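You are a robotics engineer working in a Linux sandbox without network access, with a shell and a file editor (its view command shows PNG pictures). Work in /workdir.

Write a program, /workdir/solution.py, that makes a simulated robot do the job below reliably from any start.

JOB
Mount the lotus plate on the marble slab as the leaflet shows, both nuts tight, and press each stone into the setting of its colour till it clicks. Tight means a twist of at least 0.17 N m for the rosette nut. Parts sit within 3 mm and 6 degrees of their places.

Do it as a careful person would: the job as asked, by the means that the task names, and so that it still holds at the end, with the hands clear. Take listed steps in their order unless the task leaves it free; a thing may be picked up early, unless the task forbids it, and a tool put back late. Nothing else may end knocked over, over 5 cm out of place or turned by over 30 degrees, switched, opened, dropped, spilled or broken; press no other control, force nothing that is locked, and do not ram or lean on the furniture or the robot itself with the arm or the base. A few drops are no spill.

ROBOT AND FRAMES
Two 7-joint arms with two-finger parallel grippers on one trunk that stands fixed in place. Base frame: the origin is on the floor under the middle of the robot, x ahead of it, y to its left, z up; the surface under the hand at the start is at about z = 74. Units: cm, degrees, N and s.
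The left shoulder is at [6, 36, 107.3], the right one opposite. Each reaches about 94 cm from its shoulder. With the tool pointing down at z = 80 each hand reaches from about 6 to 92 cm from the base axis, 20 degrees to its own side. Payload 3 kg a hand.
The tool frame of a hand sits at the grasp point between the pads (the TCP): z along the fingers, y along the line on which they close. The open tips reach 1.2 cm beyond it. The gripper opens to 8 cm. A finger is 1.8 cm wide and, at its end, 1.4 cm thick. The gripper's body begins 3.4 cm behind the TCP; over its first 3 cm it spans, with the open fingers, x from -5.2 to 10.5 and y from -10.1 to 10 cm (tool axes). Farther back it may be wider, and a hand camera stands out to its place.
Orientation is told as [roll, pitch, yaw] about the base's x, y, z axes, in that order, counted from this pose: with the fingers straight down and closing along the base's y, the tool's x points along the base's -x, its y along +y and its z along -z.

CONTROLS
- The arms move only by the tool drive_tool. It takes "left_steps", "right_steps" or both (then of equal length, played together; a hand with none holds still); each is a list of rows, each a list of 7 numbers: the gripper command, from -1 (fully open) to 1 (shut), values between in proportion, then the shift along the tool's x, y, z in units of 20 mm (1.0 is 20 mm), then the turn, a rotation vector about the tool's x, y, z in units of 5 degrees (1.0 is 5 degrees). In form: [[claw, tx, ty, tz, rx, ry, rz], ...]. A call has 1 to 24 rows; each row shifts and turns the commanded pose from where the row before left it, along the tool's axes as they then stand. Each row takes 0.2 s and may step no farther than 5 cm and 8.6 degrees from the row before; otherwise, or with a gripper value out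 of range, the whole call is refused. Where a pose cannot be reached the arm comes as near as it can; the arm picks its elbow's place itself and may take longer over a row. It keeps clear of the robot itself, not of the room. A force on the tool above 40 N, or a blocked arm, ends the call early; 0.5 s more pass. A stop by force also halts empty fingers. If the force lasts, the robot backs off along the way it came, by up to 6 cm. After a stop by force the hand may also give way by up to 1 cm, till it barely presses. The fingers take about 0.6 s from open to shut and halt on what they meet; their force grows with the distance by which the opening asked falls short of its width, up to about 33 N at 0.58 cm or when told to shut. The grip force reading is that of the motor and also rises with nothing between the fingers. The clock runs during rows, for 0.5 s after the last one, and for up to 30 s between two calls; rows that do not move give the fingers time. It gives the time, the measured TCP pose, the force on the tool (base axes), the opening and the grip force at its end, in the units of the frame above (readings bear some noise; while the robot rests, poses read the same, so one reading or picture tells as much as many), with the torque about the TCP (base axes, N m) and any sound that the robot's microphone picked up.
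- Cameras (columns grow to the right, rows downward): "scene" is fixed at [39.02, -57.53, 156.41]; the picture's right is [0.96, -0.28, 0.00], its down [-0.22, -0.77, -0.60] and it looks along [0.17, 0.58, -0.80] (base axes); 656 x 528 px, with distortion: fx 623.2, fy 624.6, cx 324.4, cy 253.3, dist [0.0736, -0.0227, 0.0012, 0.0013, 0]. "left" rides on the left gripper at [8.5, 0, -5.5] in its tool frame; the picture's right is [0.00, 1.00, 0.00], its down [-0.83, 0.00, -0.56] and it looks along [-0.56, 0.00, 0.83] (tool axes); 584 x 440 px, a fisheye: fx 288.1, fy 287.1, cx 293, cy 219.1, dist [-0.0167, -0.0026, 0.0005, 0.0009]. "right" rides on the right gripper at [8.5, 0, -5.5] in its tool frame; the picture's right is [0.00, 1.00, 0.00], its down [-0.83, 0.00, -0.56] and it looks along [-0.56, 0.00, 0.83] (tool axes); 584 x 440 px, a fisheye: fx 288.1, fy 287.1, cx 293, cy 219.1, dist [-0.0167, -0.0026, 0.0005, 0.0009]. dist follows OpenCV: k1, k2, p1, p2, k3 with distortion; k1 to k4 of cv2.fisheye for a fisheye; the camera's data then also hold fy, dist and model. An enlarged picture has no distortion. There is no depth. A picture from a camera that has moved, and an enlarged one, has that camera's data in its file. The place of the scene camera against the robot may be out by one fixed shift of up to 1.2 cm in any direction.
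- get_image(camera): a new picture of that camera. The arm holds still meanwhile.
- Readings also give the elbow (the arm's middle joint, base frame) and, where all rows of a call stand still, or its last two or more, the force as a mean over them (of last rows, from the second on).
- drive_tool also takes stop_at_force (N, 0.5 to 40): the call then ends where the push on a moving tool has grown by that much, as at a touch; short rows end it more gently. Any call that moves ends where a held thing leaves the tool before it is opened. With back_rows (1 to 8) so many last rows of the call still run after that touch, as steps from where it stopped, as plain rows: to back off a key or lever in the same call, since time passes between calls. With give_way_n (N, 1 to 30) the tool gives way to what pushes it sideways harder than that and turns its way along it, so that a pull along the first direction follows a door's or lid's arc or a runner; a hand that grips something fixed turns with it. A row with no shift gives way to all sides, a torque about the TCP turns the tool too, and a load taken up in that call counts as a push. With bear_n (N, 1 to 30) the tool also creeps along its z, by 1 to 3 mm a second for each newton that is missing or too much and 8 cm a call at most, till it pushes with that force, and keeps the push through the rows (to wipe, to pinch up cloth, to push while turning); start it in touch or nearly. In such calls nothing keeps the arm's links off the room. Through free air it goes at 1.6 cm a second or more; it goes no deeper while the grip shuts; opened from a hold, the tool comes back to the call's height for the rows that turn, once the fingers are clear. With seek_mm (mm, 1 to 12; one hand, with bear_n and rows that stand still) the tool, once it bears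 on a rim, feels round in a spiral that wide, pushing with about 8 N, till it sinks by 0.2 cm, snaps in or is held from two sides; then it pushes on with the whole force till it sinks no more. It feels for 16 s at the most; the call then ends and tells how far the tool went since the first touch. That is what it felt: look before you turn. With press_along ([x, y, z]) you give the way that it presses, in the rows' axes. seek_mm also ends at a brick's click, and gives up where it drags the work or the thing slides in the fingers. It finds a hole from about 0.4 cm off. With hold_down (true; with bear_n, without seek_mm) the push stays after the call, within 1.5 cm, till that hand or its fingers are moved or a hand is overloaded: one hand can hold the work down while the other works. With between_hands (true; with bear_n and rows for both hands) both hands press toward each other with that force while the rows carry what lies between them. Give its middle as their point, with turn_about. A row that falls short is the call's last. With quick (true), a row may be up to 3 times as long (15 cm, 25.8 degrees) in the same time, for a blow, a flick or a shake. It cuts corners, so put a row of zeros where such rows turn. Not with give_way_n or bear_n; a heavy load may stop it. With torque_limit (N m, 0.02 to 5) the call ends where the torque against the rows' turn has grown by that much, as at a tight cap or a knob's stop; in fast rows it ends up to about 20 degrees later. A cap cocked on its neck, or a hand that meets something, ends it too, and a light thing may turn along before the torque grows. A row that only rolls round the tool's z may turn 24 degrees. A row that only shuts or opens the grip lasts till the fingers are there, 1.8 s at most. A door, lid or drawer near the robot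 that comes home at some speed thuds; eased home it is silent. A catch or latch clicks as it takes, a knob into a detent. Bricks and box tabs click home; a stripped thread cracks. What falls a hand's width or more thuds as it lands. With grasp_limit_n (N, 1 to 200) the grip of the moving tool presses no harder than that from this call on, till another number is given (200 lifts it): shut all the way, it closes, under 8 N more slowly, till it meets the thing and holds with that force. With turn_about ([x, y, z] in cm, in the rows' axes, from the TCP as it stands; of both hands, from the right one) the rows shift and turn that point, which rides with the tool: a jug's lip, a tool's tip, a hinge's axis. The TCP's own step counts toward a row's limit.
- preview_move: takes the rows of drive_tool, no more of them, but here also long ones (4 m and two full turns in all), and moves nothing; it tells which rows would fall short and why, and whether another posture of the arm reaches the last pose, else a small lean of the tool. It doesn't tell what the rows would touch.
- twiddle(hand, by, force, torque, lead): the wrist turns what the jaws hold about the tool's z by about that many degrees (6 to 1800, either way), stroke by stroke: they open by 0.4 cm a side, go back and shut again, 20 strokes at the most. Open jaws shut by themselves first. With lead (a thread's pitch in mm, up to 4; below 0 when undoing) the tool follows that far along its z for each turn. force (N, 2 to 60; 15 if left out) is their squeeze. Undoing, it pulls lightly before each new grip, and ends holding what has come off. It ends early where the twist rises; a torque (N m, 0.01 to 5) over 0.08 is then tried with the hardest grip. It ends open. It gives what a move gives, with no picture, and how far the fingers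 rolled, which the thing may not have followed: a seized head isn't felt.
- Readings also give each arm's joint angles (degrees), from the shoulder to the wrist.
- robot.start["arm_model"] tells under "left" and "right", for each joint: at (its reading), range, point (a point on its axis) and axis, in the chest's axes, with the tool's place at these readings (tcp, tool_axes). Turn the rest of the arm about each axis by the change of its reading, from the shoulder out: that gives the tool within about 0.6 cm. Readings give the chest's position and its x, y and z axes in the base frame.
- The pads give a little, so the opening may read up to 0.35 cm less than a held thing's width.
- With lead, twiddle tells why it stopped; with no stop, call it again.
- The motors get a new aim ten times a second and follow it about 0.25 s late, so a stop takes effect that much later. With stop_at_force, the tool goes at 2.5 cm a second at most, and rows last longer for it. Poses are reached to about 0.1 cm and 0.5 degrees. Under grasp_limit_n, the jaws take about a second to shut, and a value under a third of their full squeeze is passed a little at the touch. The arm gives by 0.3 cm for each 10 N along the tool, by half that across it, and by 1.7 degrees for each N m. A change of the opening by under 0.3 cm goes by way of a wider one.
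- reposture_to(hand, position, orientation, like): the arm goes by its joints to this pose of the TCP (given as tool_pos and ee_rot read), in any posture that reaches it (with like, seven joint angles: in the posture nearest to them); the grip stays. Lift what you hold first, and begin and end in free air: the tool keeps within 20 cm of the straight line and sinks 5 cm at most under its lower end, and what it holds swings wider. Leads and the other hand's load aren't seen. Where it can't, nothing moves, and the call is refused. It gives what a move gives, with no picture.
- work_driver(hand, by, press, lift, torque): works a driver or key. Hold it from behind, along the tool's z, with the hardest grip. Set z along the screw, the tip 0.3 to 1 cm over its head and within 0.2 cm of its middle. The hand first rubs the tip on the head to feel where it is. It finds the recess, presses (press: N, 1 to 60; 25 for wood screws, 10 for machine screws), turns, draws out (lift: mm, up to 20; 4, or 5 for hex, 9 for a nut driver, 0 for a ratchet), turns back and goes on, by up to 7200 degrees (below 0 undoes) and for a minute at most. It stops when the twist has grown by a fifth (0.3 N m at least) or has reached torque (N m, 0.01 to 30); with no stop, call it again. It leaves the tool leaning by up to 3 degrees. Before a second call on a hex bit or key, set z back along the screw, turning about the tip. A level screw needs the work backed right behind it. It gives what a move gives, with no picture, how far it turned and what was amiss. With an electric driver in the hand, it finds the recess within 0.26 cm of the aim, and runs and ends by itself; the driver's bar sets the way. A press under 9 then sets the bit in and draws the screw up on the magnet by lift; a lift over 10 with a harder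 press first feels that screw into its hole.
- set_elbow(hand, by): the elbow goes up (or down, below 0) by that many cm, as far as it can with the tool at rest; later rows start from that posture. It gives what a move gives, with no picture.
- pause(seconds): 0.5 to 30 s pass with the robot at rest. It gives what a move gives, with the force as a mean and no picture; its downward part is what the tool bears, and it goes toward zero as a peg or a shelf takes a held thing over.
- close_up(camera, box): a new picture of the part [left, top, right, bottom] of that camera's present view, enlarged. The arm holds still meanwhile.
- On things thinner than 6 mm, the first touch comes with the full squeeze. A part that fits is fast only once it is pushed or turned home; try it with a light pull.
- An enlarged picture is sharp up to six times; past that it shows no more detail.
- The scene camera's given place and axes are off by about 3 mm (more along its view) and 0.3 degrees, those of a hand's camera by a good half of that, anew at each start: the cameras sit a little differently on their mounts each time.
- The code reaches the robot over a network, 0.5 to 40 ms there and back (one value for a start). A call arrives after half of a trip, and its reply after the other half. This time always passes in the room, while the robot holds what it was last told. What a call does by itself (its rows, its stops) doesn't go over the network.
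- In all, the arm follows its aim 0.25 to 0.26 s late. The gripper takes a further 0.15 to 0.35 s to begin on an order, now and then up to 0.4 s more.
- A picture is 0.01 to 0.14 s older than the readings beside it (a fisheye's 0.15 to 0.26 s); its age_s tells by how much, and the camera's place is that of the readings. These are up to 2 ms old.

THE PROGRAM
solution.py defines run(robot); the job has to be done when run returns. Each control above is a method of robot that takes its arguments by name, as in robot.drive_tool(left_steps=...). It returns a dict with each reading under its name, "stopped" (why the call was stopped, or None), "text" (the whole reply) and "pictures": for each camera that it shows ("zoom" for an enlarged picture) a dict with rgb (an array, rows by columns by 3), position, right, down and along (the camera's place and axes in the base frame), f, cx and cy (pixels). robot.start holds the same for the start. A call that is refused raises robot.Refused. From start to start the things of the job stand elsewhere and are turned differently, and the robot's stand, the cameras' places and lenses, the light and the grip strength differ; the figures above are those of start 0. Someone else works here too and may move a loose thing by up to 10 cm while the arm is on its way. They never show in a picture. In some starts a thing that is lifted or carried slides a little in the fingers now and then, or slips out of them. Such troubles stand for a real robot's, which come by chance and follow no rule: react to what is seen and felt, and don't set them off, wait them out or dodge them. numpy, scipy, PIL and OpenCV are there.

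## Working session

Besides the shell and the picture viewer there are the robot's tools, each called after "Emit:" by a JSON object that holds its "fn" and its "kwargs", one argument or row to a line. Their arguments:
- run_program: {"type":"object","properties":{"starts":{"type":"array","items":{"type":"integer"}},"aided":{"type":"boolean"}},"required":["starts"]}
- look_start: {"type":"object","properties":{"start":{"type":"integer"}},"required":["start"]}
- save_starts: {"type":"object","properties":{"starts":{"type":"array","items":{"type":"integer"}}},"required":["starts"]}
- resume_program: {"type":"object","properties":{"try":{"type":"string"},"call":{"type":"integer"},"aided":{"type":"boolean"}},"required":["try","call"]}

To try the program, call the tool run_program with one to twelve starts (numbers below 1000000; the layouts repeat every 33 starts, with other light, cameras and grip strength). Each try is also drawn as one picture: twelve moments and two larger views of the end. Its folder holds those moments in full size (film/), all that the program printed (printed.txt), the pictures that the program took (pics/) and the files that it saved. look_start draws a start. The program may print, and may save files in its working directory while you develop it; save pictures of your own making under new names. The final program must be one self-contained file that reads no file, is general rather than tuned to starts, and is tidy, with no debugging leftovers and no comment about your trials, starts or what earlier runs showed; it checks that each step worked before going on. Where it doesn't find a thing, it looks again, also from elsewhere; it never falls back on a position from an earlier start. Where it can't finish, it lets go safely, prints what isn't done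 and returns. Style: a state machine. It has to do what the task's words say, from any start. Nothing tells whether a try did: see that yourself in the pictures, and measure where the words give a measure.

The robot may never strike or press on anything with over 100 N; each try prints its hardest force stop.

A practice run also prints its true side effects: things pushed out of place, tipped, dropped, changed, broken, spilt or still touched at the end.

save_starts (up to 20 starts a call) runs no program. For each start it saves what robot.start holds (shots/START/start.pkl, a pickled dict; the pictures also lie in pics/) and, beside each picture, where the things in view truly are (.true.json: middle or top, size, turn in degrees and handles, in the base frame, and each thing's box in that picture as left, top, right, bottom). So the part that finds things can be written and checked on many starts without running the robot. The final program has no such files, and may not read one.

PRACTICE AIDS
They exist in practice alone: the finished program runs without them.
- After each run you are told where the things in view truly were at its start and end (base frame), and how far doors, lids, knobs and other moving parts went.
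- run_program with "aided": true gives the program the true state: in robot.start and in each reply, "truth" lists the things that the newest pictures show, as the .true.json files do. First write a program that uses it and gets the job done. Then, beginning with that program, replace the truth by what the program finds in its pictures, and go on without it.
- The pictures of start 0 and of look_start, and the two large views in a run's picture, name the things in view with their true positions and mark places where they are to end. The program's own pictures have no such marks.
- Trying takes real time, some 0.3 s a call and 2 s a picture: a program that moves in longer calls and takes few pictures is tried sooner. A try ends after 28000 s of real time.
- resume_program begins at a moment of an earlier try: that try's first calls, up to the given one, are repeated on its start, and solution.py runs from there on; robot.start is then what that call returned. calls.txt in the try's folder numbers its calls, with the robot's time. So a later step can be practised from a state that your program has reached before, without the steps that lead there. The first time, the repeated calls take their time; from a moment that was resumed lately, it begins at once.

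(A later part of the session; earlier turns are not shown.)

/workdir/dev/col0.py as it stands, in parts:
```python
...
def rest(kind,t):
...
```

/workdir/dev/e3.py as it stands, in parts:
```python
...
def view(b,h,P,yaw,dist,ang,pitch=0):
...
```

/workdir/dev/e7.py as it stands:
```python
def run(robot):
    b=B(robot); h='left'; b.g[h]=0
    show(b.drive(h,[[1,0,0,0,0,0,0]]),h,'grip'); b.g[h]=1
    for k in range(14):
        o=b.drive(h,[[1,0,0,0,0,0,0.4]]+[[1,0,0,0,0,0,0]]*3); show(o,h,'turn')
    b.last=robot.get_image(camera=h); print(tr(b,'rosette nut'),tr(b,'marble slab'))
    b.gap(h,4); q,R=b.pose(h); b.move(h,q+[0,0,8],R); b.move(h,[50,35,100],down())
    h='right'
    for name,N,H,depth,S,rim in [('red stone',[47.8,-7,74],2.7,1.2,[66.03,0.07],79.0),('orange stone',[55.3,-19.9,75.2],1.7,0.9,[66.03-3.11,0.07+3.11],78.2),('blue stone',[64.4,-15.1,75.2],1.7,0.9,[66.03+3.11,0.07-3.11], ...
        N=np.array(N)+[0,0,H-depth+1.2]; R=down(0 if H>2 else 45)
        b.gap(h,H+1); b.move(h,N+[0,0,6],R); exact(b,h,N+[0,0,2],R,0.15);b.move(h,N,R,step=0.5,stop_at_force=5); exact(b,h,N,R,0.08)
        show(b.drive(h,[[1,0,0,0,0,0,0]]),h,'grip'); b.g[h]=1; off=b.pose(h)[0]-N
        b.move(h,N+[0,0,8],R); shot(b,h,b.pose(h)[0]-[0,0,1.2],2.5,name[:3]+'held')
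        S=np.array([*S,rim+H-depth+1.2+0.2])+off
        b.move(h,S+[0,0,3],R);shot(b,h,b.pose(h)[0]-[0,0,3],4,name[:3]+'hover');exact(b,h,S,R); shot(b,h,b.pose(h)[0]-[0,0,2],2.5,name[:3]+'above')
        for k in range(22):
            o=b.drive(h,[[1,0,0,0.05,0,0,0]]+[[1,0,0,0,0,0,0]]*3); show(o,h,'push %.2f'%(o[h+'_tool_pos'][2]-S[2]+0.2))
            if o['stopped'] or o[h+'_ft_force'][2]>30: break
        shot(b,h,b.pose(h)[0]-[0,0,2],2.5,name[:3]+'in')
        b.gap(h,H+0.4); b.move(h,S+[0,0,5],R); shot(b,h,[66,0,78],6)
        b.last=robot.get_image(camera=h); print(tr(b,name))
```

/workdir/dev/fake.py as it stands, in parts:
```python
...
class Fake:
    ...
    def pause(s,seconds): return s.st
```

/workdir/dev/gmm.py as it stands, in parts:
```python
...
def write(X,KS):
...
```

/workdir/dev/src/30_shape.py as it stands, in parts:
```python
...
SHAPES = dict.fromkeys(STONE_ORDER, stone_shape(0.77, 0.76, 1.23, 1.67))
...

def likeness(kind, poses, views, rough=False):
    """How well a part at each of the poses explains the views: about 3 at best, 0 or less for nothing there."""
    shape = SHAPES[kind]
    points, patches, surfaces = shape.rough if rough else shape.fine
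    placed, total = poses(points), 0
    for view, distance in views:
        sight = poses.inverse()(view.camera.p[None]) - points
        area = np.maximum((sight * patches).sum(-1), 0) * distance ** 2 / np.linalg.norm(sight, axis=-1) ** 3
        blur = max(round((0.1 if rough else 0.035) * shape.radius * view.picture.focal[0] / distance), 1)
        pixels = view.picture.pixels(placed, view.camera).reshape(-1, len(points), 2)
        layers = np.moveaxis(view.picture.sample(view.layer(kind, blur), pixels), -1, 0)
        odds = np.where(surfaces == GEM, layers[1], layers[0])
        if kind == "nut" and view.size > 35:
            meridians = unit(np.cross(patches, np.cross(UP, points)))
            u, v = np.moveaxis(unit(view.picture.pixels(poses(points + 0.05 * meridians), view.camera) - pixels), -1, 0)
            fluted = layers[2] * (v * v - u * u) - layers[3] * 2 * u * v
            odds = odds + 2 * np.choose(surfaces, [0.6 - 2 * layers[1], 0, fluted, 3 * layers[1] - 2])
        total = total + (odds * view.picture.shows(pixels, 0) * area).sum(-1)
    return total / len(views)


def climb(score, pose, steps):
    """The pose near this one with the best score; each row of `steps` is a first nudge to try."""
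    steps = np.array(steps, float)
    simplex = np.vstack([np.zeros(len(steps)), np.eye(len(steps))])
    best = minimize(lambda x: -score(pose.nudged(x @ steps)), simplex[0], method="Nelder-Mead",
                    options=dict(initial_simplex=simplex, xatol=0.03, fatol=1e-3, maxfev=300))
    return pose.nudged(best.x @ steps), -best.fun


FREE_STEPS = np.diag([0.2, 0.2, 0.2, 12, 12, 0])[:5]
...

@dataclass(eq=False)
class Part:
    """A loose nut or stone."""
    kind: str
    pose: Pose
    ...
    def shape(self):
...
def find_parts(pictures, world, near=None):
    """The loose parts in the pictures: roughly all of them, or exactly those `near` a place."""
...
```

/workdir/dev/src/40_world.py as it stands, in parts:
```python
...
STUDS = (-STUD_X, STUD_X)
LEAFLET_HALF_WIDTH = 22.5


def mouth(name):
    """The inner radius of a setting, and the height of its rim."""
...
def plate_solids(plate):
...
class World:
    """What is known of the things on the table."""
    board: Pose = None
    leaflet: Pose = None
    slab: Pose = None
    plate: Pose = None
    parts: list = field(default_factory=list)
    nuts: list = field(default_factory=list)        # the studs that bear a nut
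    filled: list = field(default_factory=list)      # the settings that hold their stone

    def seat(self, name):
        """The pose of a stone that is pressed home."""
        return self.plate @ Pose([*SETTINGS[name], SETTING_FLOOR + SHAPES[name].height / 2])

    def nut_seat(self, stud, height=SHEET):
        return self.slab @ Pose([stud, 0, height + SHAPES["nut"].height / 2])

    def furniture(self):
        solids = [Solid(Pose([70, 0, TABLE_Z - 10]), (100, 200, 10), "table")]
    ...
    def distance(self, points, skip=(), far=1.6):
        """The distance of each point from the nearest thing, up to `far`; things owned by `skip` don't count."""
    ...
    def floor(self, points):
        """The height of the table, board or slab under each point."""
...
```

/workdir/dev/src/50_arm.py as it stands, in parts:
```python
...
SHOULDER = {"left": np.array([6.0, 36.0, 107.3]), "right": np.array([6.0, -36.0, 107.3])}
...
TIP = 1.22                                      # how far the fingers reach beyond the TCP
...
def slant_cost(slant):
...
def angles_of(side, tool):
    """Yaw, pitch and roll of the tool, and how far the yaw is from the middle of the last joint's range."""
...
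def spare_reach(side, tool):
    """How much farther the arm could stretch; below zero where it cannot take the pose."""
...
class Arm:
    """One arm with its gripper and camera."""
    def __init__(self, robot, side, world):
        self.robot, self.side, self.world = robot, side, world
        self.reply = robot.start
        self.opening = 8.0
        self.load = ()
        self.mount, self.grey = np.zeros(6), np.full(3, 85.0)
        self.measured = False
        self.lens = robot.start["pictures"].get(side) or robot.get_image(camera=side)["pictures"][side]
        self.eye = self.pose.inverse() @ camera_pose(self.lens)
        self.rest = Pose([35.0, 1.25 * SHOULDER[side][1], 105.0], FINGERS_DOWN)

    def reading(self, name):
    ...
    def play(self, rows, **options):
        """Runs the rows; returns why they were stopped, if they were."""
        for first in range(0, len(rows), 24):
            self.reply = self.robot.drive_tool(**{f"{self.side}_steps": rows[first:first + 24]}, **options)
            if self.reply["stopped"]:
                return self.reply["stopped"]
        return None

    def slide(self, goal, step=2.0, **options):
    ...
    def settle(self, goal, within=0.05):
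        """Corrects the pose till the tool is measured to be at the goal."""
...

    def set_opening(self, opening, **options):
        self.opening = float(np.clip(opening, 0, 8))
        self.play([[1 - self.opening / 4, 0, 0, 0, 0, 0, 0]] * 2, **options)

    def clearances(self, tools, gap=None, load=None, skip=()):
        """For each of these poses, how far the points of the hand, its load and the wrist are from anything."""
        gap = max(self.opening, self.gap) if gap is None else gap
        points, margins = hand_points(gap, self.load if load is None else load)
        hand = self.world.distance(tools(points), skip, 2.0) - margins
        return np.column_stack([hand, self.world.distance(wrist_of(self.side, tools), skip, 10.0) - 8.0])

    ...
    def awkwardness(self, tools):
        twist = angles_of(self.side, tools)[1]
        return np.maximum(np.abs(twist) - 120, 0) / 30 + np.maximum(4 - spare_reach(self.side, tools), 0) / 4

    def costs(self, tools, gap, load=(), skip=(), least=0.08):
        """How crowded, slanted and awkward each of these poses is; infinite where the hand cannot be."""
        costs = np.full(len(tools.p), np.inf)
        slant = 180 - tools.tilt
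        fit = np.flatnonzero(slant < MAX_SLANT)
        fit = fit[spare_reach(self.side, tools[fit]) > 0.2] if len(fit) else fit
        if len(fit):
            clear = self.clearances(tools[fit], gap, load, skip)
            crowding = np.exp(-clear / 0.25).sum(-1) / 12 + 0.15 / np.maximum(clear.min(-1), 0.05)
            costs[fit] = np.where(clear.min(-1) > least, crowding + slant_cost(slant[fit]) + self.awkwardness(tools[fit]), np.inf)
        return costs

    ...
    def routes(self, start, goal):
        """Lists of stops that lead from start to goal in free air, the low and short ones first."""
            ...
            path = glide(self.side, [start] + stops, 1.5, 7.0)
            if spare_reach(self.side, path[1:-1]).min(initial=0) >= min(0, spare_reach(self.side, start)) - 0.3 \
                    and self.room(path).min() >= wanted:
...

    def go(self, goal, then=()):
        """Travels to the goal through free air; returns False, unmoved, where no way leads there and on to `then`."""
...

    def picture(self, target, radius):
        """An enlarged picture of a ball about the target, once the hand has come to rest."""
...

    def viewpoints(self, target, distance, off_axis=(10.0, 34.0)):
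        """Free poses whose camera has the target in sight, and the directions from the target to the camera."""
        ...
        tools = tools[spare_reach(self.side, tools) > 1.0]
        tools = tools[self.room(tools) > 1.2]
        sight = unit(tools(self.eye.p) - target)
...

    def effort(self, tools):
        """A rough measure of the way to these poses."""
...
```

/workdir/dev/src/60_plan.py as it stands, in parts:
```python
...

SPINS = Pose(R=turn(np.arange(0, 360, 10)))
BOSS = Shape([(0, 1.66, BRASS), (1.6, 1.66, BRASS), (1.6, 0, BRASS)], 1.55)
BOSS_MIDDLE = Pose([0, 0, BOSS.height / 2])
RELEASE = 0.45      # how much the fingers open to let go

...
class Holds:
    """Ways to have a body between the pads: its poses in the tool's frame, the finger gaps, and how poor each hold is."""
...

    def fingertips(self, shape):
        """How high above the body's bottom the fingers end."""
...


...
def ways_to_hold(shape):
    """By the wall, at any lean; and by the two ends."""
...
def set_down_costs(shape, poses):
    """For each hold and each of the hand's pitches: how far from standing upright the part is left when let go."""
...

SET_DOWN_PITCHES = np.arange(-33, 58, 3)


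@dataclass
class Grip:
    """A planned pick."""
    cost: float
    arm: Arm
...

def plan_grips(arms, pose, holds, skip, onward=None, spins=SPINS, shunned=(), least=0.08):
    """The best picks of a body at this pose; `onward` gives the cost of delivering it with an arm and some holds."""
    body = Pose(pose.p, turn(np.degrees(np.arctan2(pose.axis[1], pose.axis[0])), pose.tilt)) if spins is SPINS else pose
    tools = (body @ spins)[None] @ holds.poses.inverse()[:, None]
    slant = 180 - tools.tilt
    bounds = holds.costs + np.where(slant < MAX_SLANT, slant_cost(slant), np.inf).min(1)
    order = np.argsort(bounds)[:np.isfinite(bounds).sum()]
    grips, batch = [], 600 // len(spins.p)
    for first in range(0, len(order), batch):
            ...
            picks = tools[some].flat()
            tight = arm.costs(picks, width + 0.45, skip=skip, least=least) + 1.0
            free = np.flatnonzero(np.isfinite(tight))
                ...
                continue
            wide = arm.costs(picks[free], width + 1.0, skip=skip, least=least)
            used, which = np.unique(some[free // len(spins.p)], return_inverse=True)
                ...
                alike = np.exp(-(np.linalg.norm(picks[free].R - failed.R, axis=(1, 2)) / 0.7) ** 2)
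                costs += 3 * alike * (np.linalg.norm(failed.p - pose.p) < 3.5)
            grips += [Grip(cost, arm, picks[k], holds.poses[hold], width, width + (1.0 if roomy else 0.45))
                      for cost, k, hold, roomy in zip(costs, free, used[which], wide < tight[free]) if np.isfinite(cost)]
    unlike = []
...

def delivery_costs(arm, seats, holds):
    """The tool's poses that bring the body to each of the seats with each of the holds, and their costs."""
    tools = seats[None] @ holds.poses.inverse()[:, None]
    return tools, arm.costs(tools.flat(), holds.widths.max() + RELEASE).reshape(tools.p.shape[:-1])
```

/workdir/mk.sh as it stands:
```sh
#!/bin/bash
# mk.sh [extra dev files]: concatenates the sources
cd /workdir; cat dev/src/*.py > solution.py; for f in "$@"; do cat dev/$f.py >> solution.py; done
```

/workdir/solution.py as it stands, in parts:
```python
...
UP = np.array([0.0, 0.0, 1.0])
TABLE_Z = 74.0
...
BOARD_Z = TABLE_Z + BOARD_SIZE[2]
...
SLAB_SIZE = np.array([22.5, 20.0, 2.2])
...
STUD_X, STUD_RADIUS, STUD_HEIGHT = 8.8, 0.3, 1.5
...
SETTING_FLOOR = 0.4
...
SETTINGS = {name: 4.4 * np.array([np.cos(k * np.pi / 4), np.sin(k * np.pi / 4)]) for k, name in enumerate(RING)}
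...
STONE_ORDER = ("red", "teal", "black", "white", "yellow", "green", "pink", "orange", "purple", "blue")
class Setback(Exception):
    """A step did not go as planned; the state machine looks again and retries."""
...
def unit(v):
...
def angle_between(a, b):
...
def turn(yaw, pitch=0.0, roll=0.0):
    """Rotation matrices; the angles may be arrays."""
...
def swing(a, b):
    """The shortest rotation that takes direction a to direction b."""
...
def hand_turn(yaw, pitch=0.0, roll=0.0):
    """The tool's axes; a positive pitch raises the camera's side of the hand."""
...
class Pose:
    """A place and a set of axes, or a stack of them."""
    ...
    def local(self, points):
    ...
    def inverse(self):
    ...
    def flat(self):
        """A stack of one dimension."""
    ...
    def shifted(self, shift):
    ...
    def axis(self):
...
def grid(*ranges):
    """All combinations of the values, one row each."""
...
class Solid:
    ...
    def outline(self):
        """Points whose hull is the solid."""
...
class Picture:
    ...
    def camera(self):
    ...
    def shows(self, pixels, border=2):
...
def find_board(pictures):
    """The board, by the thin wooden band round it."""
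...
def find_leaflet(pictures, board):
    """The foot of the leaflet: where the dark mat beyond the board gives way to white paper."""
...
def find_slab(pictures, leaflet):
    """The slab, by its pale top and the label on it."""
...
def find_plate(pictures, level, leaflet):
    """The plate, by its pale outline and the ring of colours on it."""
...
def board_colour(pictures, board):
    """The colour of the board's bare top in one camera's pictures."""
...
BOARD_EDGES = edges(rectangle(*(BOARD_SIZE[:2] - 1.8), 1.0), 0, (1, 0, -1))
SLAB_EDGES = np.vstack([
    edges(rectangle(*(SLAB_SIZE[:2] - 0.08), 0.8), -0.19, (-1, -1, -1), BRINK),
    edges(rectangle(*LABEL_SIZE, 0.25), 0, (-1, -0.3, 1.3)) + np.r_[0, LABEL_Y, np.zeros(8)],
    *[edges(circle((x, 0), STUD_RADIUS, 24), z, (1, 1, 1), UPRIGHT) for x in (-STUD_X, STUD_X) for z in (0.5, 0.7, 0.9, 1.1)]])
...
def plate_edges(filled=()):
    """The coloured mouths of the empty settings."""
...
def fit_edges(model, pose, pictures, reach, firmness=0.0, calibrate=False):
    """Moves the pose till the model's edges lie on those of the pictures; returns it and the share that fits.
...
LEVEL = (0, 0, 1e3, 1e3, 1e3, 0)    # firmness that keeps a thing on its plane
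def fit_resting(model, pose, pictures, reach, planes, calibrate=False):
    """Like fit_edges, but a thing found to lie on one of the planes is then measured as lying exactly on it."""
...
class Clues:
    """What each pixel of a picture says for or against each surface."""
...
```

View /workdir/view/a.png

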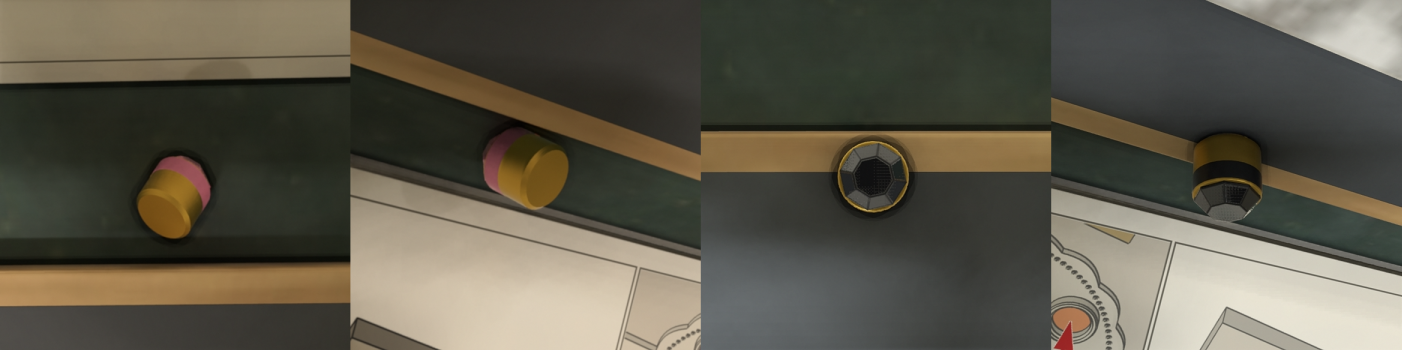

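```bash
cd /workdir/dev; python3 - <<'E'
p='src/60_plan.py'; s=open(p).read()
s=s.replace('''SPINS = Pose(R=turn(np.arange(0, 360, 10)))
''','''SPINS = Pose(R=turn(np.arange(0, 360, 10)))
SKEWED_SPINS = Pose(R=turn(np.arange(0, 360, 10)[:, None], 0, (-14, -7, 7, 14))).flat()
SET_DOWN_PITCHES = np.arange(-33, 58, 3)
''').replace('''

SET_DOWN_PITCHES = np.arange(-33, 58, 3)


@dataclass
class Grip''','''

@dataclass
class Grip''')
s=s.replace('''def plan_grips(arms, pose, holds, skip, onward=None, spins=SPINS, shunned=(), least=0.08):
    """The best picks of a body at this pose; `onward` gives the cost of delivering it with an arm and some holds."""
    body = Pose(pose.p, turn(np.degrees(np.arctan2(pose.axis[1], pose.axis[0])), pose.tilt)) if spins is SPINS else pose
    tools = (body @ spins)[None] @ holds.poses.inverse()[:, None]
''','''def plan_grips(arms, bodies, holds, skip, shunned, onward=None, spare=0.45):
    """The best picks of a body that may be taken to be at any of these poses.

    `onward` gives the cost of delivering it with an arm and some holds; `shunned` are tool poses that have failed;
    the fingers open by at least `spare` more than the body's width.
    """
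    tools = bodies[None] @ holds.poses.inverse()[:, None]
''').replace("len(spins.p)","len(bodies.p)").replace(", least=least","").replace("failed.p - pose.p","failed.p - bodies.p[0]")
s=s.replace("width + 0.45, skip","width + spare, skip").replace("width + 1.0, skip","width + spare + 0.55, skip").replace("width + (1.0 if roomy else 0.45)","width + spare + 0.55 * roomy")
s=s.replace("batch = [], 600 // len(bodies.p)","batch = [], 800 // len(bodies.p)")
open(p,'w').write(s)

p='src/30_shape.py'; s=open(p).read()
s=s.replace('''def likeness(kind, poses, views, rough=False):
    """How well a part at each of the poses explains the views: about 3 at best, 0 or less for nothing there."""''','''def likeness(kind, poses, views, rough=False, least=-np.inf):
    """How well a part at each of the poses explains the views: its area in them, weighted by the odds of its colours."""''')
s=s.replace("(odds * view.picture.shows(pixels, 0) * area)","(np.maximum(odds, least) * view.picture.shows(pixels, 0) * area)")
s=s.replace('''def climb(''','''def views_of(pictures, place):
    return [(Clues(picture), np.linalg.norm(picture.camera.p - place)) for picture in pictures]


def presence(kind, pose, pictures):
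    """How much speaks for a part at this pose, though some of it may be hidden: 2 to 3 in plain sight."""
    return likeness(kind, pose, views_of(pictures, pose.p), least=0.0)[0] / (np.pi * SHAPES[kind].radius ** 2)


def climb(''')
open(p,'w').write(s)

p='src/50_arm.py'; s=open(p).read()
s=s.replace("spare_reach(self.side, tools[fit]) > 0.2]","spare_reach(self.side, tools[fit]) > -0.5]")
s=s.replace("        return np.maximum(np.abs(twist) - 120, 0) / 30 + np.maximum(4 - spare_reach(self.side, tools), 0) / 4",
"        spare = spare_reach(self.side, tools)\n        return np.maximum(np.abs(twist) - 120, 0) / 30 + np.maximum(4 - spare, 0) / 4 + 2 * np.maximum(0.5 - spare, 0)")
s=s.replace("skip=(), least=0.08):","skip=()):").replace("> least, crowding","> 0.08, crowding")
s=s.replace("min(0, spare_reach(self.side, start)) - 0.3","min(0, spare_reach(self.side, start), spare_reach(self.side, goal)) - 0.3")
s=s.replace("tools = tools[self.room(tools) > 1.2]","tools = tools[self.room(tools, gap=8.0) > 1.2]")
s=s.replace('''        self.measured = False
''','''        self.sounds = []
''')
s=s.replace('''            if self.reply["stopped"]:''','''            self.sounds += [self.reply["heard"]] if self.reply.get("heard") else []
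            if self.reply["stopped"]:''')
s=s.replace('''    def set_opening(self, opening, **options):
        self.opening = float(np.clip(opening, 0, 8))
        self.play([[1 - self.opening / 4, 0, 0, 0, 0, 0, 0]] * 2, **options)
''','''    def roll(self, degrees, step=24.0, **options):
        """Turns the hand about its fingers' direction."""
        count = int(np.ceil(abs(degrees) / step))
        return self.play([[1 - self.opening / 4, 0, 0, 0, 0, 0, degrees / count / 5]] * count, **options)

    def set_opening(self, opening):
        if abs(opening - self.opening) > 0.02:
            self.opening = float(min(opening, 8.0))
            self.play([[1 - self.opening / 4, 0, 0, 0, 0, 0, 0]] * 2)

    def shut(self, width, force=200):
        """Closes the fingers; tells whether they hold something of this width."""
        self.opening = 0.0
        self.play([[1, 0, 0, 0, 0, 0, 0]] * 2, grasp_limit_n=force)
        return self.holds(width)

    def holds(self, width):
        return self.opening == 0 and -0.4 < self.gap - width < 0.3

    def twist(self, readings):
        """The mean torque against a roll of the hand."""
        total = 0.0
        for _ in range(readings):
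            self.reply = self.robot.pause(seconds=0.5)
            total -= self.reading("moment") @ self.pose.axis
        return total / readings

    def upward(self, tool=None):
        """The most upward direction that lies between the pads."""
        closing = (tool or self.pose).R[:, 1]
        return unit(UP - closing[2] * closing)

    def rise(self, height):
        return self.slide(self.pose.shifted(height * self.upward()), 1.0)
''')
open(p,'w').write(s)
E
cat > src/70_job.py <<'E'


# ---------------------------------------------------------------------------------------------- the state machine

SURVEY = (("left", 56, 18), ("left", 82, 18), ("left", 82, -6), ("right", 56, -6), ("right", 56, -30), ("right", 82, -30))
PATIENCE = 8            # setbacks after which a step of the leaflet is given up
THREAD_TURNS = 2400     # degrees from the stud's tip to the plate
TIGHT, WELL_TIGHT = 0.17, 0.25


def from_slant(degrees):
    """A cost for viewpoints: the line of sight should be so far from the vertical."""
    return lambda sight, tools: np.abs(angle_between(sight, UP) - degrees) / 10


class Job:
    """Each state is a method that does one step, checks it and returns the next state, or raises a Setback."""

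    def __init__(self, robot):
        self.robot, self.world = robot, World()
        self.arms = {side: Arm(robot, side, self.world) for side in SHOULDER}
        self.arm = self.arms["left"]
        self.todo, self.undone = ["plate", "nut", "nut", *STONE_ORDER], []
        self.setbacks = self.searches = self.restagings = self.checks = 0
        self.calibrated = self.mounted = False
        self.part = None            # the loose part being dealt with; None for the plate
        self.grips, self.shunned = [], []
        self.grip = None            # the grip in force, while the hand carries something
        self.destination = None     # the state that delivers it
        self.last_place = None      # where a missing part was last seen
        self.stud = None

    def run(self):
        state = self.survey
        while state is not None:
            try:
                state = state()
            except (Setback, self.robot.Refused) as trouble:
                print(f"{state.__name__}: {trouble}")
                self.setbacks += 1
                state = self.recover if state not in (self.recover, self.finish) or self.setbacks < 2 * PATIENCE else None
        left_over = self.undone + self.todo
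        print("Not done: " + ", ".join(left_over) if left_over else "The plate is mounted, both nuts are tight and all stones are set.")

    # ------------------------------------------------------------------------------------------ looking

    def use(self, arm):
        """Makes this the working arm and parks the other one."""
        for other in self.arms.values():
            if other is not arm:
                other.park()
        self.arm = arm

    def look(self, target, distance, radius, cost, off_axis=(10.0, 34.0), arms=None):
        """A picture of the target from the cheapest free viewpoint."""
        options = []
        for arm in [self.arm] if self.grip else arms or self.arms.values():
            tools, sight = arm.viewpoints(target, distance, off_axis)
            if len(sight):
                costs = cost(sight, tools) + arm.effort(tools) + arm.awkwardness(tools) + (arm is not self.arm)
                options += [(costs[k], arm, tools[k]) for k in np.argsort(costs)[:6]]
        for _, arm, tool in sorted(options, key=lambda option: option[0]):
            self.use(arm)
            if arm.go(tool):
                if not self.grip:
                    arm.set_opening(8.0)
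                return arm.picture(target, radius)
        raise Setback("there is no free view of the place")

    def look_twice(self, target, distance, radius, arms=None):
        """One picture from above and one from aside."""
        first = self.look(target, distance, radius, from_slant(0), arms=arms)
        earlier = first.camera.p - target

        def cost(sight, tools):
            return from_slant(42)(sight, tools) + np.maximum(35 - angle_between(sight, earlier), 0) / 5

        return [first, self.look(target, distance, radius, cost, arms=[self.arm])]

    def overview(self, attempt):
        """Pictures of the whole work place, from other sides at each attempt."""
        def cost(sight, tools):
            wanted = turn(130 * attempt, 25 * min(attempt, 1))[:, 2]
            return angle_between(sight, wanted) / 4 + 3 * np.abs(np.sin(np.radians(2 * tools.yaw)))

        return [self.look(np.array([x, y, BOARD_Z]), 34, 18.3, cost, (19.0,), [self.arms[side]]) for side, x, y in SURVEY]

    def note_parts(self, pictures):
        known = self.world.parts
        known += [part for part in find_parts(pictures, self.world)
                  if all(np.linalg.norm(part.pose.p - other.pose.p) > 1.2 for other in known)]

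    def examine(self, place):
        """Measures the parts at this place from close by; returns them."""
        nearer = min(self.arms.values(), key=lambda arm: np.linalg.norm(SHOULDER[arm.side] - place) - 8 * (arm is self.arm))
        found = find_parts(self.look_twice(place, 17, 4, [nearer]), self.world, place)
        for part in found:
            part.examined = np.linalg.norm((part.pose.p - place)[:2]) < 2.2
        kept = [old for old in self.world.parts if np.linalg.norm((old.pose.p - place)[:2]) > 2.0
                and all(np.linalg.norm(old.pose.p - new.pose.p) > 1.2 for new in found if new.examined)]
        self.world.parts = kept + [new for new in found if all(np.linalg.norm(old.pose.p - new.pose.p) > 1.2 for old in kept)]
        return [part for part in found if part.examined]

    def slab_views(self, arm):
        """Four pictures of the slab with the hand turned and tilted differently in each."""
        pictures, taken = [], []
        for pitch, off_axis in ((20, 22.0), (-12, 30.0), (45, 14.0), (0, 22.0)):
            def cost(sight, tools):
                alike = sum(np.maximum(90 - angle_between(tools.R[..., 1], R[:, 1]), 0) for R in taken)
                return np.abs(angles_of(arm.side, tools)[0][:, 1] - pitch) / 10 + alike / 15

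            pictures.append(self.look(self.world.slab.p, 25, 13, cost, (off_axis,), [arm]))
            taken.append(arm.pose.R)
        return pictures

    def measure_plate(self):
        """Measures the plate where it was last seen; tells whether it is still there."""
        world = self.world
        pictures = self.look_twice(world.plate.p, 22, 10.5)
        pose, share = fit_resting(plate_edges(world.filled), world.plate, pictures, 0.5, [world.board, world.slab])
        if share > 0.4:
            world.plate = pose
        return share > 0.4

    def recheck_plate(self):
        """Corrects the mounted plate's place by a picture from where the hand is; tells whether it is still there."""
        world = self.world
        picture = self.arm.picture((world.plate.p + self.arm.pose([0, 0, 4.0])) / 2, 8)
        pose, share = fit_edges(plate_edges(world.filled), world.plate, [picture], 0.3, (20, 20, 1e3, 1e3, 1e3, 10))
        if share > 0.3:
            world.plate = pose
        return share > 0.3

    # ------------------------------------------------------------------------------------------ states: finding things

    def survey(self):
        world = self.world
        pictures = self.overview(self.searches)
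        self.searches += 1
        if world.leaflet is None:
            board = find_board(pictures)
            if board is None:
                raise Setback("the work board was not found")
            for arm in self.arms.values():
                arm.grey[:] = board_colour([picture for picture in pictures if picture.grey is arm.grey], board)
            world.board = fit_edges(BOARD_EDGES, board, pictures, 0.5, LEVEL)[0]
            world.leaflet = find_leaflet(pictures, world.board)
            if world.leaflet is None:
                raise Setback("the leaflet was not found")
        slab = find_slab(pictures, world.leaflet)
        if slab is None:
            raise Setback("the slab was not found")
        self.move_slab(fit_edges(SLAB_EDGES, slab, pictures, 0.9, (0, 0, 10, 1, 1, 0))[0])
        if not self.mounted and not (self.grip and self.part is None):
            world.plate = find_plate(pictures, BOARD_Z, world.leaflet) or find_plate(pictures, world.slab.p[2], world.leaflet)
        self.note_parts(pictures)
        return self.measure_slab

    def move_slab(self, pose):
        if self.mounted:
            self.world.plate = pose @ self.world.slab.inverse() @ self.world.plate
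        self.world.slab = pose

    def measure_slab(self):
        """The slab's exact pose; the first time it also shows how each camera sits on its hand."""
        level, poses = [Pose([0, 0, BOARD_Z + SLAB_SIZE[2]])], []
        for arm in [self.arm] if self.calibrated else [self.arms["right"], self.arms["left"]]:
            pose, share = fit_resting(SLAB_EDGES, self.world.slab, self.slab_views(arm), 0.5, level, not self.calibrated)
            if share < 0.45:
                self.world.slab_lost = True
                raise Setback("the slab is not where it was")
            poses.append(pose)
        self.move_slab(Pose(np.mean([pose.p for pose in poses], 0), Rotation.from_matrix([pose.R for pose in poses]).mean().as_matrix()))
        self.calibrated, self.world.slab_lost = True, False
        return self.destination if self.grip else self.choose

    def choose(self):
        if not self.todo:
            return self.check
        if self.stud is not None:
            return self.run_down
        return self.locate_plate if self.todo[0] == "plate" else self.locate_part

    def advance(self):
        """Ticks off the present step of the leaflet."""
        self.todo.pop(0)
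        self.setbacks = self.searches = self.restagings = 0
        self.shunned, self.last_place, self.stud = [], None, None
        return self.choose

    def locate_plate(self):
        world = self.world
        self.part = None
        if world.plate is not None and not self.measure_plate():
            pictures = [self.look(world.plate.p, 34, 20, from_slant(0), (19.0,))]
            world.plate = find_plate(pictures, float(world.floor(world.plate.p)), world.leaflet)
            if world.plate is not None and not self.measure_plate():
                world.plate = None
        if world.plate is None:
            raise Setback("the plate was not found")
        off = world.slab.inverse() @ world.plate
        if np.hypot(*off.p[:2]) < 0.25 and abs(off.p[2]) < 0.2 and abs(off.yaw) < 2 and off.tilt < 2:
            self.mounted = True
            return self.advance
        world.parts = [part for part in world.parts if min(solid.distance(part.pose.p) for solid in plate_solids(world.plate)) > 0.7]
        holds = ways_to_hold(BOSS)
        holds = holds[(holds.fingertips(BOSS) > 0.92) & (holds.poses.tilt > 150) & (np.abs(holds.poses.p[:, 0]) < 0.45)]
        holds = Holds((holds.poses[:, None] @ SPINS[None]).flat(), *np.repeat([holds.widths, holds.costs], len(SPINS.p), axis=1))
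        seat = (world.slab @ BOSS_MIDDLE).flat()
        self.grips = plan_grips(self.arms.values(), (world.plate @ BOSS_MIDDLE).flat(), holds, ["red"], self.shunned,
                                lambda arm, some: delivery_costs(arm, seat, some, PLATE_PIECES)[1][:, 0], spare=0.55)
        self.destination = self.mount_plate
        return self.pick

    def locate_part(self):
        """Examines the likeliest candidate for the part that is needed next."""
        kind, parts = self.todo[0], self.world.parts
        kinds = [part.kind for part in parts]
        suspects = sorted((part for part in parts if part.kind == kind), key=lambda part: (not part.examined, -part.lead))
        if not suspects and self.last_place is None:
            suspects = sorted((part for part in parts if not part.examined and (
                self.searches > 1 or part.pose.tilt > 50 or kinds.count(part.kind) > self.todo.count(part.kind))), key=lambda part: -part.clarity)
        if not suspects:
            return self.search
        suspect = suspects[0]
        found = [part for part in self.examine(suspect.pose.p) if part.kind == kind]
        if not found:
            if suspect.kind == kind and (suspect.examined or suspect.clarity > 1.4):
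                self.last_place = suspect.pose.p
            return self.locate_part
        self.part = max(found, key=lambda part: part.clarity)
        return self.plan_pick

    def search(self):
        """Looks for a missing part: first round its last place, then everywhere."""
        if self.last_place is not None:
            place, self.last_place = self.last_place * [1, 1, 0] + BOARD_Z * UP, None
            self.note_parts(self.look_twice(place, 28, 15))
            return self.locate_part
        if self.searches > 3:
            self.setbacks = PATIENCE
            raise Setback(f"the {self.todo[0]} was not found")
        self.note_parts(self.overview(self.searches))
        self.searches += 1
        return self.locate_part

    # ------------------------------------------------------------------------------------------ states: picking up and setting down

    def seats(self):
        """The poses at which the part that is needed next may be delivered."""
        if self.todo[0] != "nut":
            return self.world.seat(self.todo[0]) @ SPINS
        seats = [self.world.nut_seat(stud, 0.9) @ SPINS for stud in STUDS if stud not in self.world.nuts]
        return Pose(np.vstack([seat.p for seat in seats]), np.vstack([seat.R for seat in seats]))

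    def fit_for_seat(self, holds):
        """Which of these holds leave the lower end of the part free to enter its seat."""
        kind = self.todo[0]
        tips = holds.fingertips(SHAPES[kind])
        if kind == "nut":
            return (tips > 0.15) & (holds.poses.tilt > 174) & (np.abs(holds.poses.p[:, 0]) < 0.35)
        return (tips > mouth(kind)[1] - SETTING_FLOOR + 0.1) & (holds.poses.tilt > 125)

    def plan_restaging(self, part, skewed=False):
        holds = ways_to_hold(part.shape)
        holds = Holds(holds.poses, holds.widths, holds.costs + set_down_costs(part.shape, holds.poses).min(1))
        body = Pose(part.pose.p, turn(np.degrees(np.arctan2(part.pose.axis[1], part.pose.axis[0])), part.pose.tilt))
        return plan_grips(self.arms.values(), body @ (SKEWED_SPINS if skewed else SPINS), holds, [part], self.shunned,
                          spare=0.75 if skewed else 0.45)

    def plan_pick(self):
        """Straight to the seat if that can be; else the part, or one that is in the way, is first stood on a free spot."""
        part = self.part
        self.grips, self.destination = [], self.start_nut if part.kind == "nut" else self.press_stone
        if part.pose.tilt < 2:
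            holds, seats = ways_to_hold(part.shape), self.seats()
            self.grips = plan_grips(self.arms.values(), part.pose @ SPINS, holds[self.fit_for_seat(holds)], [part], self.shunned,
                                    lambda arm, some: delivery_costs(arm, seats, some)[1].min(1))
        if not self.grips or (self.grips[0].cost > 7 and not self.restagings):
            self.grips, self.destination = self.plan_restaging(part) or self.plan_restaging(part, skewed=True), self.set_down
        if not self.grips:
            near = [other for other in self.world.parts if other is not part and np.linalg.norm(other.pose.p - part.pose.p) < 6]
            for other in sorted(near, key=lambda other: np.linalg.norm(other.pose.p - part.pose.p)):
                if not other.examined:
                    self.examine(other.pose.p)
                    other.examined = True
                    return self.locate_part
                self.part, self.grips = other, self.plan_restaging(other)
                if self.grips:
                    break
        return self.pick

    def pick(self):
        world, part = self.world, self.part
        for grip in self.grips:
            arm, tool = grip.arm, grip.tool
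            self.use(arm)
            arm.set_opening(grip.opening)
            if arm.go(tool.shifted(3.5 * arm.upward(tool)), then=[tool]):
                break
            self.shunned.append(tool)
        else:
            raise Setback("no way was found to grip it")
        if part is None:
            there = fit_edges(plate_edges(), world.plate, [arm.picture(world.plate.p, 7)], 0.15, 100)[1] > 0.3
        else:
            there = presence(part.kind, part.pose, [arm.picture(part.pose.p, 3)]) > 0.5
        if not there:
            raise Setback("it is no longer where it was")
        self.shunned.append(tool)
        arm.settle(tool.shifted(1.8 * arm.upward(tool)), 0.1)
        if arm.slide(tool, 0.4, stop_at_force=4):
            raise Setback("the fingers met something on their way down")
        arm.settle(tool, 0.07)
        body = arm.pose.inverse() @ tool @ grip.hold
        if not arm.shut(grip.width):
            raise Setback(f"the fingers closed to {arm.gap:.1f} cm instead of {grip.width:.1f}")
        self.shunned.pop()
        grip.hold = Pose(body.p * [1, 0, 1], grip.hold.R)
        self.grip = grip
        if part is None:
            arm.load = np.vstack([(grip.hold @ BOSS_MIDDLE.inverse())(solid.outline()) for solid in plate_solids(Pose())[:3]])
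            world.plate = None
        else:
            arm.load = grip.hold(part.shape.hull)
            world.parts.remove(part)
        if arm.rise(3.0) or not arm.holds(grip.width):
            raise Setback("it slipped as it was lifted")
        return self.destination

    def bring(self, tools, costs, lift):
        """Carries the load to `lift` over the cheapest of these poses that can be reached; returns its index or None."""
        costs = costs + 0.5 * self.arm.effort(tools)
        for k in np.argsort(costs)[:min(np.isfinite(costs).sum(), 10)]:
            if self.arm.go(tools[k].shifted(lift), then=[tools[k]]):
                if not self.arm.holds(self.grip.width):
                    raise Setback("it slipped out on the way")
                return k
        return None

    def present_hold(self):
        return Holds(self.grip.hold.flat(), np.array([self.grip.width]), np.zeros(1))

    def measure_hold(self):
        """Measures how the part sits between the fingers; tells whether that is much as it was taken to be."""
        arm, grip, kind = self.arm, self.grip, self.part.kind
        picture = arm.picture(arm.pose(grip.hold.p), 2.6)
        tool, frame = arm.pose, Pose(grip.hold.p)
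        views = views_of([picture], tool(frame.p))

        def score(moved):
            return likeness(kind, tool @ moved @ Pose(R=grip.hold.R), views)[0]

        moved = climb(score, frame, np.diag([0.15, 0.05, 0.15, 0, 8, 0])[[0, 1, 2, 4]])[0]
        DEBUG('hold', kind, moved.p - frame.p, Rotation.from_matrix(moved.R).as_rotvec(degrees=True)[1], round(score(moved), 1), round(score(frame), 1))
        slid = np.linalg.norm(moved.p - frame.p) > 0.3 or moved.tilt > 9
        if slid:
            grip.hold = Pose(moved.p * [1, 0, 1], moved.R @ grip.hold.R)
            arm.load = grip.hold(self.part.shape.hull)
        return not slid

    def let_go(self, opening, height=3.5):
        self.arm.set_opening(opening)
        self.arm.load, self.grip = (), None
        self.arm.rise(height)

    def free_spots(self):
        """Level places with room round them that both hands reach well."""
        world = self.world
        spots = grid(range(40, 76, 2), range(-30, 31, 2), [0])
        spots[:, 2] = world.floor(spots)
        level = np.ptp(world.floor(spots[:, None] + grid((-3, 3), (-3, 3), [0])), axis=1) < 0.1
        room = world.distance(spots + UP, ("table", "board"), 8.0)
        stretch = np.max([np.linalg.norm((spots - shoulder)[:, :2], axis=1) for shoulder in SHOULDER.values()], axis=0)
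        costs = (8 - room) / 2 + np.maximum(stretch - 70, 0) / 5 + np.linalg.norm(spots - self.arm.pose.p, axis=1) / 25
        chosen = []
        for k in np.argsort(costs):
            if level[k] and room[k] > 2.5 and spots[k, 2] < BOARD_Z + 0.1 and all(np.linalg.norm(spots[k] - spot) > 5 for spot in chosen):
                chosen.append(spots[k])
        return chosen[:8]

    def set_down(self):
        """Stands the part on a free spot, or turns it as far toward standing as this hold allows."""
        arm, part, grip = self.arm, self.part, self.grip
        self.measure_hold()
        outcomes = np.minimum(set_down_costs(part.shape, grip.hold.flat())[0], 30 + slant_cost(SET_DOWN_PITCHES))
        for spot in self.free_spots():
            yaw, choice = grid(range(0, 360, 20), np.argsort(outcomes)[:3]).astype(int).T
            bodies = Pose(R=hand_turn(yaw, SET_DOWN_PITCHES[choice])) @ grip.hold
            bodies = Pose(spot + part.shape.depth(bodies.axis)[:, None] * UP, bodies.R)
            tools = bodies @ grip.hold.inverse()
            k = self.bring(tools, arm.costs(tools, grip.width + 1.2) + outcomes[choice], 3.5 * UP)
            if k is not None:
                break
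        else:
            raise Setback("no free spot could be reached")
        arm.slide(tools[k].shifted(-0.12 * UP), 0.4, stop_at_force=2.5)
        self.world.parts.append(Part(part.kind, arm.pose @ grip.hold, part.clarity, part.lead, True))
        self.let_go(grip.width + 1.2)
        self.restagings += 1
        if self.restagings > 5:
            raise Setback("it could not be stood upright")
        return self.choose

    # ------------------------------------------------------------------------------------------ states: the plate

    def mount_plate(self):
        arm, grip, world = self.arm, self.grip, self.world
        tools, costs = delivery_costs(arm, (world.slab @ BOSS_MIDDLE).flat(), self.present_hold())
        if self.bring(tools[0], costs[0], 3.0 * world.slab.axis) is None:
            raise Setback("the plate cannot be brought over the slab")
        picture = arm.picture(arm.pose(grip.hold.p), 8)
        expected = arm.pose @ grip.hold @ BOSS_MIDDLE.inverse()
        seen, share = fit_edges(plate_edges(["red"]), expected, [picture], 0.6, (3, 3, 10, 1, 1, 0.3))
        off = expected.inverse() @ seen
        DEBUG('plate in hand', off.p, Rotation.from_matrix(off.R).as_rotvec(degrees=True), round(share, 2))
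        if share > 0.4:
            grip.hold = arm.pose.inverse() @ seen @ BOSS_MIDDLE
        goal = world.slab @ BOSS_MIDDLE @ grip.hold.inverse()
        arm.settle(goal.shifted((STUD_HEIGHT + 0.3) * world.slab.axis))
        arm.slide(goal.shifted(-0.15 * world.slab.axis), 0.25, stop_at_force=4)
        height = (arm.pose.p - goal.p) @ world.slab.axis
        DEBUG('plate down', round(height, 2), arm.reading("ft_force"))
        if height > STUD_HEIGHT - 0.4 and arm.holds(grip.width) and self.setbacks < PATIENCE:
            world.slab_lost = True
            raise Setback("the plate's holes missed the studs")
        world.plate = world.slab
        self.let_go(grip.width + 1.0)
        self.restagings += 1
        if self.restagings > 2:
            world.slab_lost = True
            raise Setback("the plate does not come to lie on the studs")
        return self.locate_plate

    # ------------------------------------------------------------------------------------------ states: the nuts

    def stroke(self, stud, fingertips, longest):
        """The tool's pose at the start of the best free stroke round the stud, and the stroke's length."""
        arm = self.arm
        tools = self.world.slab @ Pose([stud, 0, fingertips + TIP], hand_turn(np.arange(0, 360, 6)))
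        twists = angles_of(arm.side, tools)[1]
        order = np.argsort(-twists)[np.sort(-twists).searchsorted(-140):]
        costs = np.where(twists > -140, arm.costs(tools, 3.3, skip=[stud]), np.inf)[order]
        for count in range(longest // 6, 3, -2):
            windows = np.lib.stride_tricks.sliding_window_view(costs, count + 1).mean(1)
            if np.isfinite(windows.min()):
                return tools[order[windows.argmin()]], 6 * count
        raise Setback("the hand has no room to turn the nut")

    def start_nut(self):
        """Sets the nut on a stud's tip and gives it its first turn."""
        arm, grip, world = self.arm, self.grip, self.world
        if not self.fit_for_seat(self.present_hold())[0]:
            return self.set_down
        middle = {stud: world.slab([stud, 0, 0]) for stud in STUDS if stud not in world.nuts}
        stud = min(middle, key=lambda stud: np.linalg.norm(middle[stud] - SHOULDER[arm.side]))
        start, length = self.stroke(stud, 1.0, 216)
        seat = Pose(world.nut_seat(stud, STUD_HEIGHT).p, start.R @ swing(grip.hold.axis, -UP) @ grip.hold.R)
        if self.bring((seat @ grip.hold.inverse()).flat(), np.zeros(1), 2.0 * world.slab.axis) is None:
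            return self.set_down
        if not self.measure_hold():
            return self.start_nut
        if not self.recheck_plate():
            world.slab_lost = True
            raise Setback("the plate is not where it was")
        goal = seat @ grip.hold.inverse()
        arm.settle(goal.shifted(0.25 * world.slab.axis), 0.04)
        touched = arm.slide(goal.shifted(-0.7 * world.slab.axis), 0.1, stop_at_force=3)
        depth = (goal.p - arm.pose.p) @ world.slab.axis
        DEBUG('nut touch', round(depth, 2), arm.reading("ft_force"), length)
        if not touched or not arm.holds(grip.width):
            world.slab_lost = True
            raise Setback("the nut did not meet the stud")
        arm.play([[1, 0, 0, 0.04, 0, 0, 0]], grasp_limit_n=15)
        arm.roll(length, 18)
        arm.set_opening(3.3)
        arm.load, self.grip = (), None
        world.nuts.append(stud)
        self.stud, self.turned = stud, length
        return self.run_down

    def regrip_nut(self, start, force):
        arm = self.arm
        arm.set_opening(3.3)
        if np.linalg.norm(arm.pose.p - start.p) > 2.5:
            if not arm.go(start.shifted(-3.5 * start.axis), then=[start]):
                raise Setback("the hand cannot get back to the nut")
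        else:
            arm.roll(angles_of(arm.side, arm.pose)[1] - angles_of(arm.side, start)[1] or 0.01)
        if arm.slide(start, 0.4, stop_at_force=6):
            raise Setback("the fingers met something beside the nut")
        arm.settle(start, 0.07)
        if not arm.shut(2 * SHAPES["nut"].radius + 0.04, force):
            self.world.nuts.remove(self.stud)
            self.last_place, self.stud = start.p, None
            raise Setback("the nut is not on its stud")

    def run_down(self):
        """Spins the nut down with a light grip till it meets the plate."""
        start, length = self.stroke(self.stud, 1.0, 216)
        while self.turned < 2 * THREAD_TURNS:
            self.regrip_nut(start, 15)
            stopped = self.arm.roll(length, torque_limit=0.07)
            rolled = angles_of(self.arm.side, start)[1] - angles_of(self.arm.side, self.arm.pose)[1]
            self.turned += max(rolled, 60)
            DEBUG('stroke', round(rolled), round(self.turned), bool(stopped), self.arm.reading("moment"), self.arm.reading("ft_force"), self.arm.gap)
            if self.turned > THREAD_TURNS * (0.7 if stopped else 1.15):
                return self.tighten
        self.setbacks = PATIENCE
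        raise Setback("the nut turns without getting tight")

    def tighten(self):
        """Turns on in small steps with the hardest grip till the twist is well over what is asked, or the fingers slip."""
        arm = self.arm
        arm.set_opening(3.3)
        start, length = self.stroke(self.stud, 0.6, 90)
        unloaded = arm.twist(4)
        self.regrip_nut(start, 200)
        twists = []
        for _ in range(length // 3):
            arm.roll(3)
            twist = arm.twist(2) - unloaded
            twists.append(twist if twist < 0.1 else (twist + 3 * (arm.twist(6) - unloaded)) / 4)
            if twists[-1] > WELL_TIGHT or (len(twists) > 14 and max(twists) < 0.08):
                break
        DEBUG('twists', np.round(twists, 2).tolist(), arm.gap)
        if max(twists) < TIGHT + 0.03:
            self.turned += length
            return self.run_down
        self.let_go(3.3)
        seat = self.world.nut_seat(self.stud)
        views = views_of(self.look_twice(seat.p, 17, 3, [arm]), seat.p)
        seen = climb(lambda pose: likeness("nut", pose, views)[0], seat, FREE_STEPS[:3])[0]
        DEBUG('nut seat', seat.local(seen.p))
        if seat.local(seen.p)[2] > 0.3:
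            raise Setback("the nut is tight before it meets the plate")
        return self.advance

    # ------------------------------------------------------------------------------------------ states: the stones

    def press_stone(self):
        arm, grip, world, name = self.arm, self.grip, self.world, self.todo[0]
        if not self.fit_for_seat(self.present_hold())[0]:
            return self.set_down
        up = world.plate.axis
        tools, costs = delivery_costs(arm, self.seats(), self.present_hold())
        k = self.bring(tools[0], costs[0], 3.0 * up)
        if k is None:
            return self.set_down
        if not self.measure_hold():
            return self.press_stone
        before = world.plate
        if not self.recheck_plate():
            world.slab_lost = True
            raise Setback("the plate is not where it was")
        DEBUG('plate', before.local(world.plate.p))
        goal = self.seats()[k] @ grip.hold.inverse()
        depth = mouth(name)[1] - SETTING_FLOOR
        arm.settle(goal.shifted((depth + 0.2) * up), 0.04)
        arm.sounds = []
        arm.slide(goal.shifted(-0.25 * up), 0.12, stop_at_force=5)
        DEBUG('push', name, goal.local(arm.pose.p), arm.reading("ft_force"), arm.sounds)
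        if not arm.sounds and arm.holds(grip.width):
            along = (-up @ arm.pose.R).tolist()
            arm.play([[1, 0, 0, 0, 0, 0, 0]] * 3, bear_n=10, seek_mm=4, press_along=along)
            DEBUG('seek', name, goal.local(arm.pose.p), arm.reading("ft_force"), arm.sounds, arm.reply["stopped"])
        if not arm.sounds and (arm.pose.p - goal.p) @ up > depth - 0.22:
            raise Setback(f"the {name} stone did not enter its setting")
        world.filled.append(name)
        self.let_go(grip.width + RELEASE)
        return self.confirm_stone if arm.sounds else self.push_home

    def push_home(self):
        """Presses with the fingertips on a stone that stands in its setting but has not clicked."""
        arm, name, up = self.arm, self.todo[0], self.world.plate.axis
        arm.shut(0.0)
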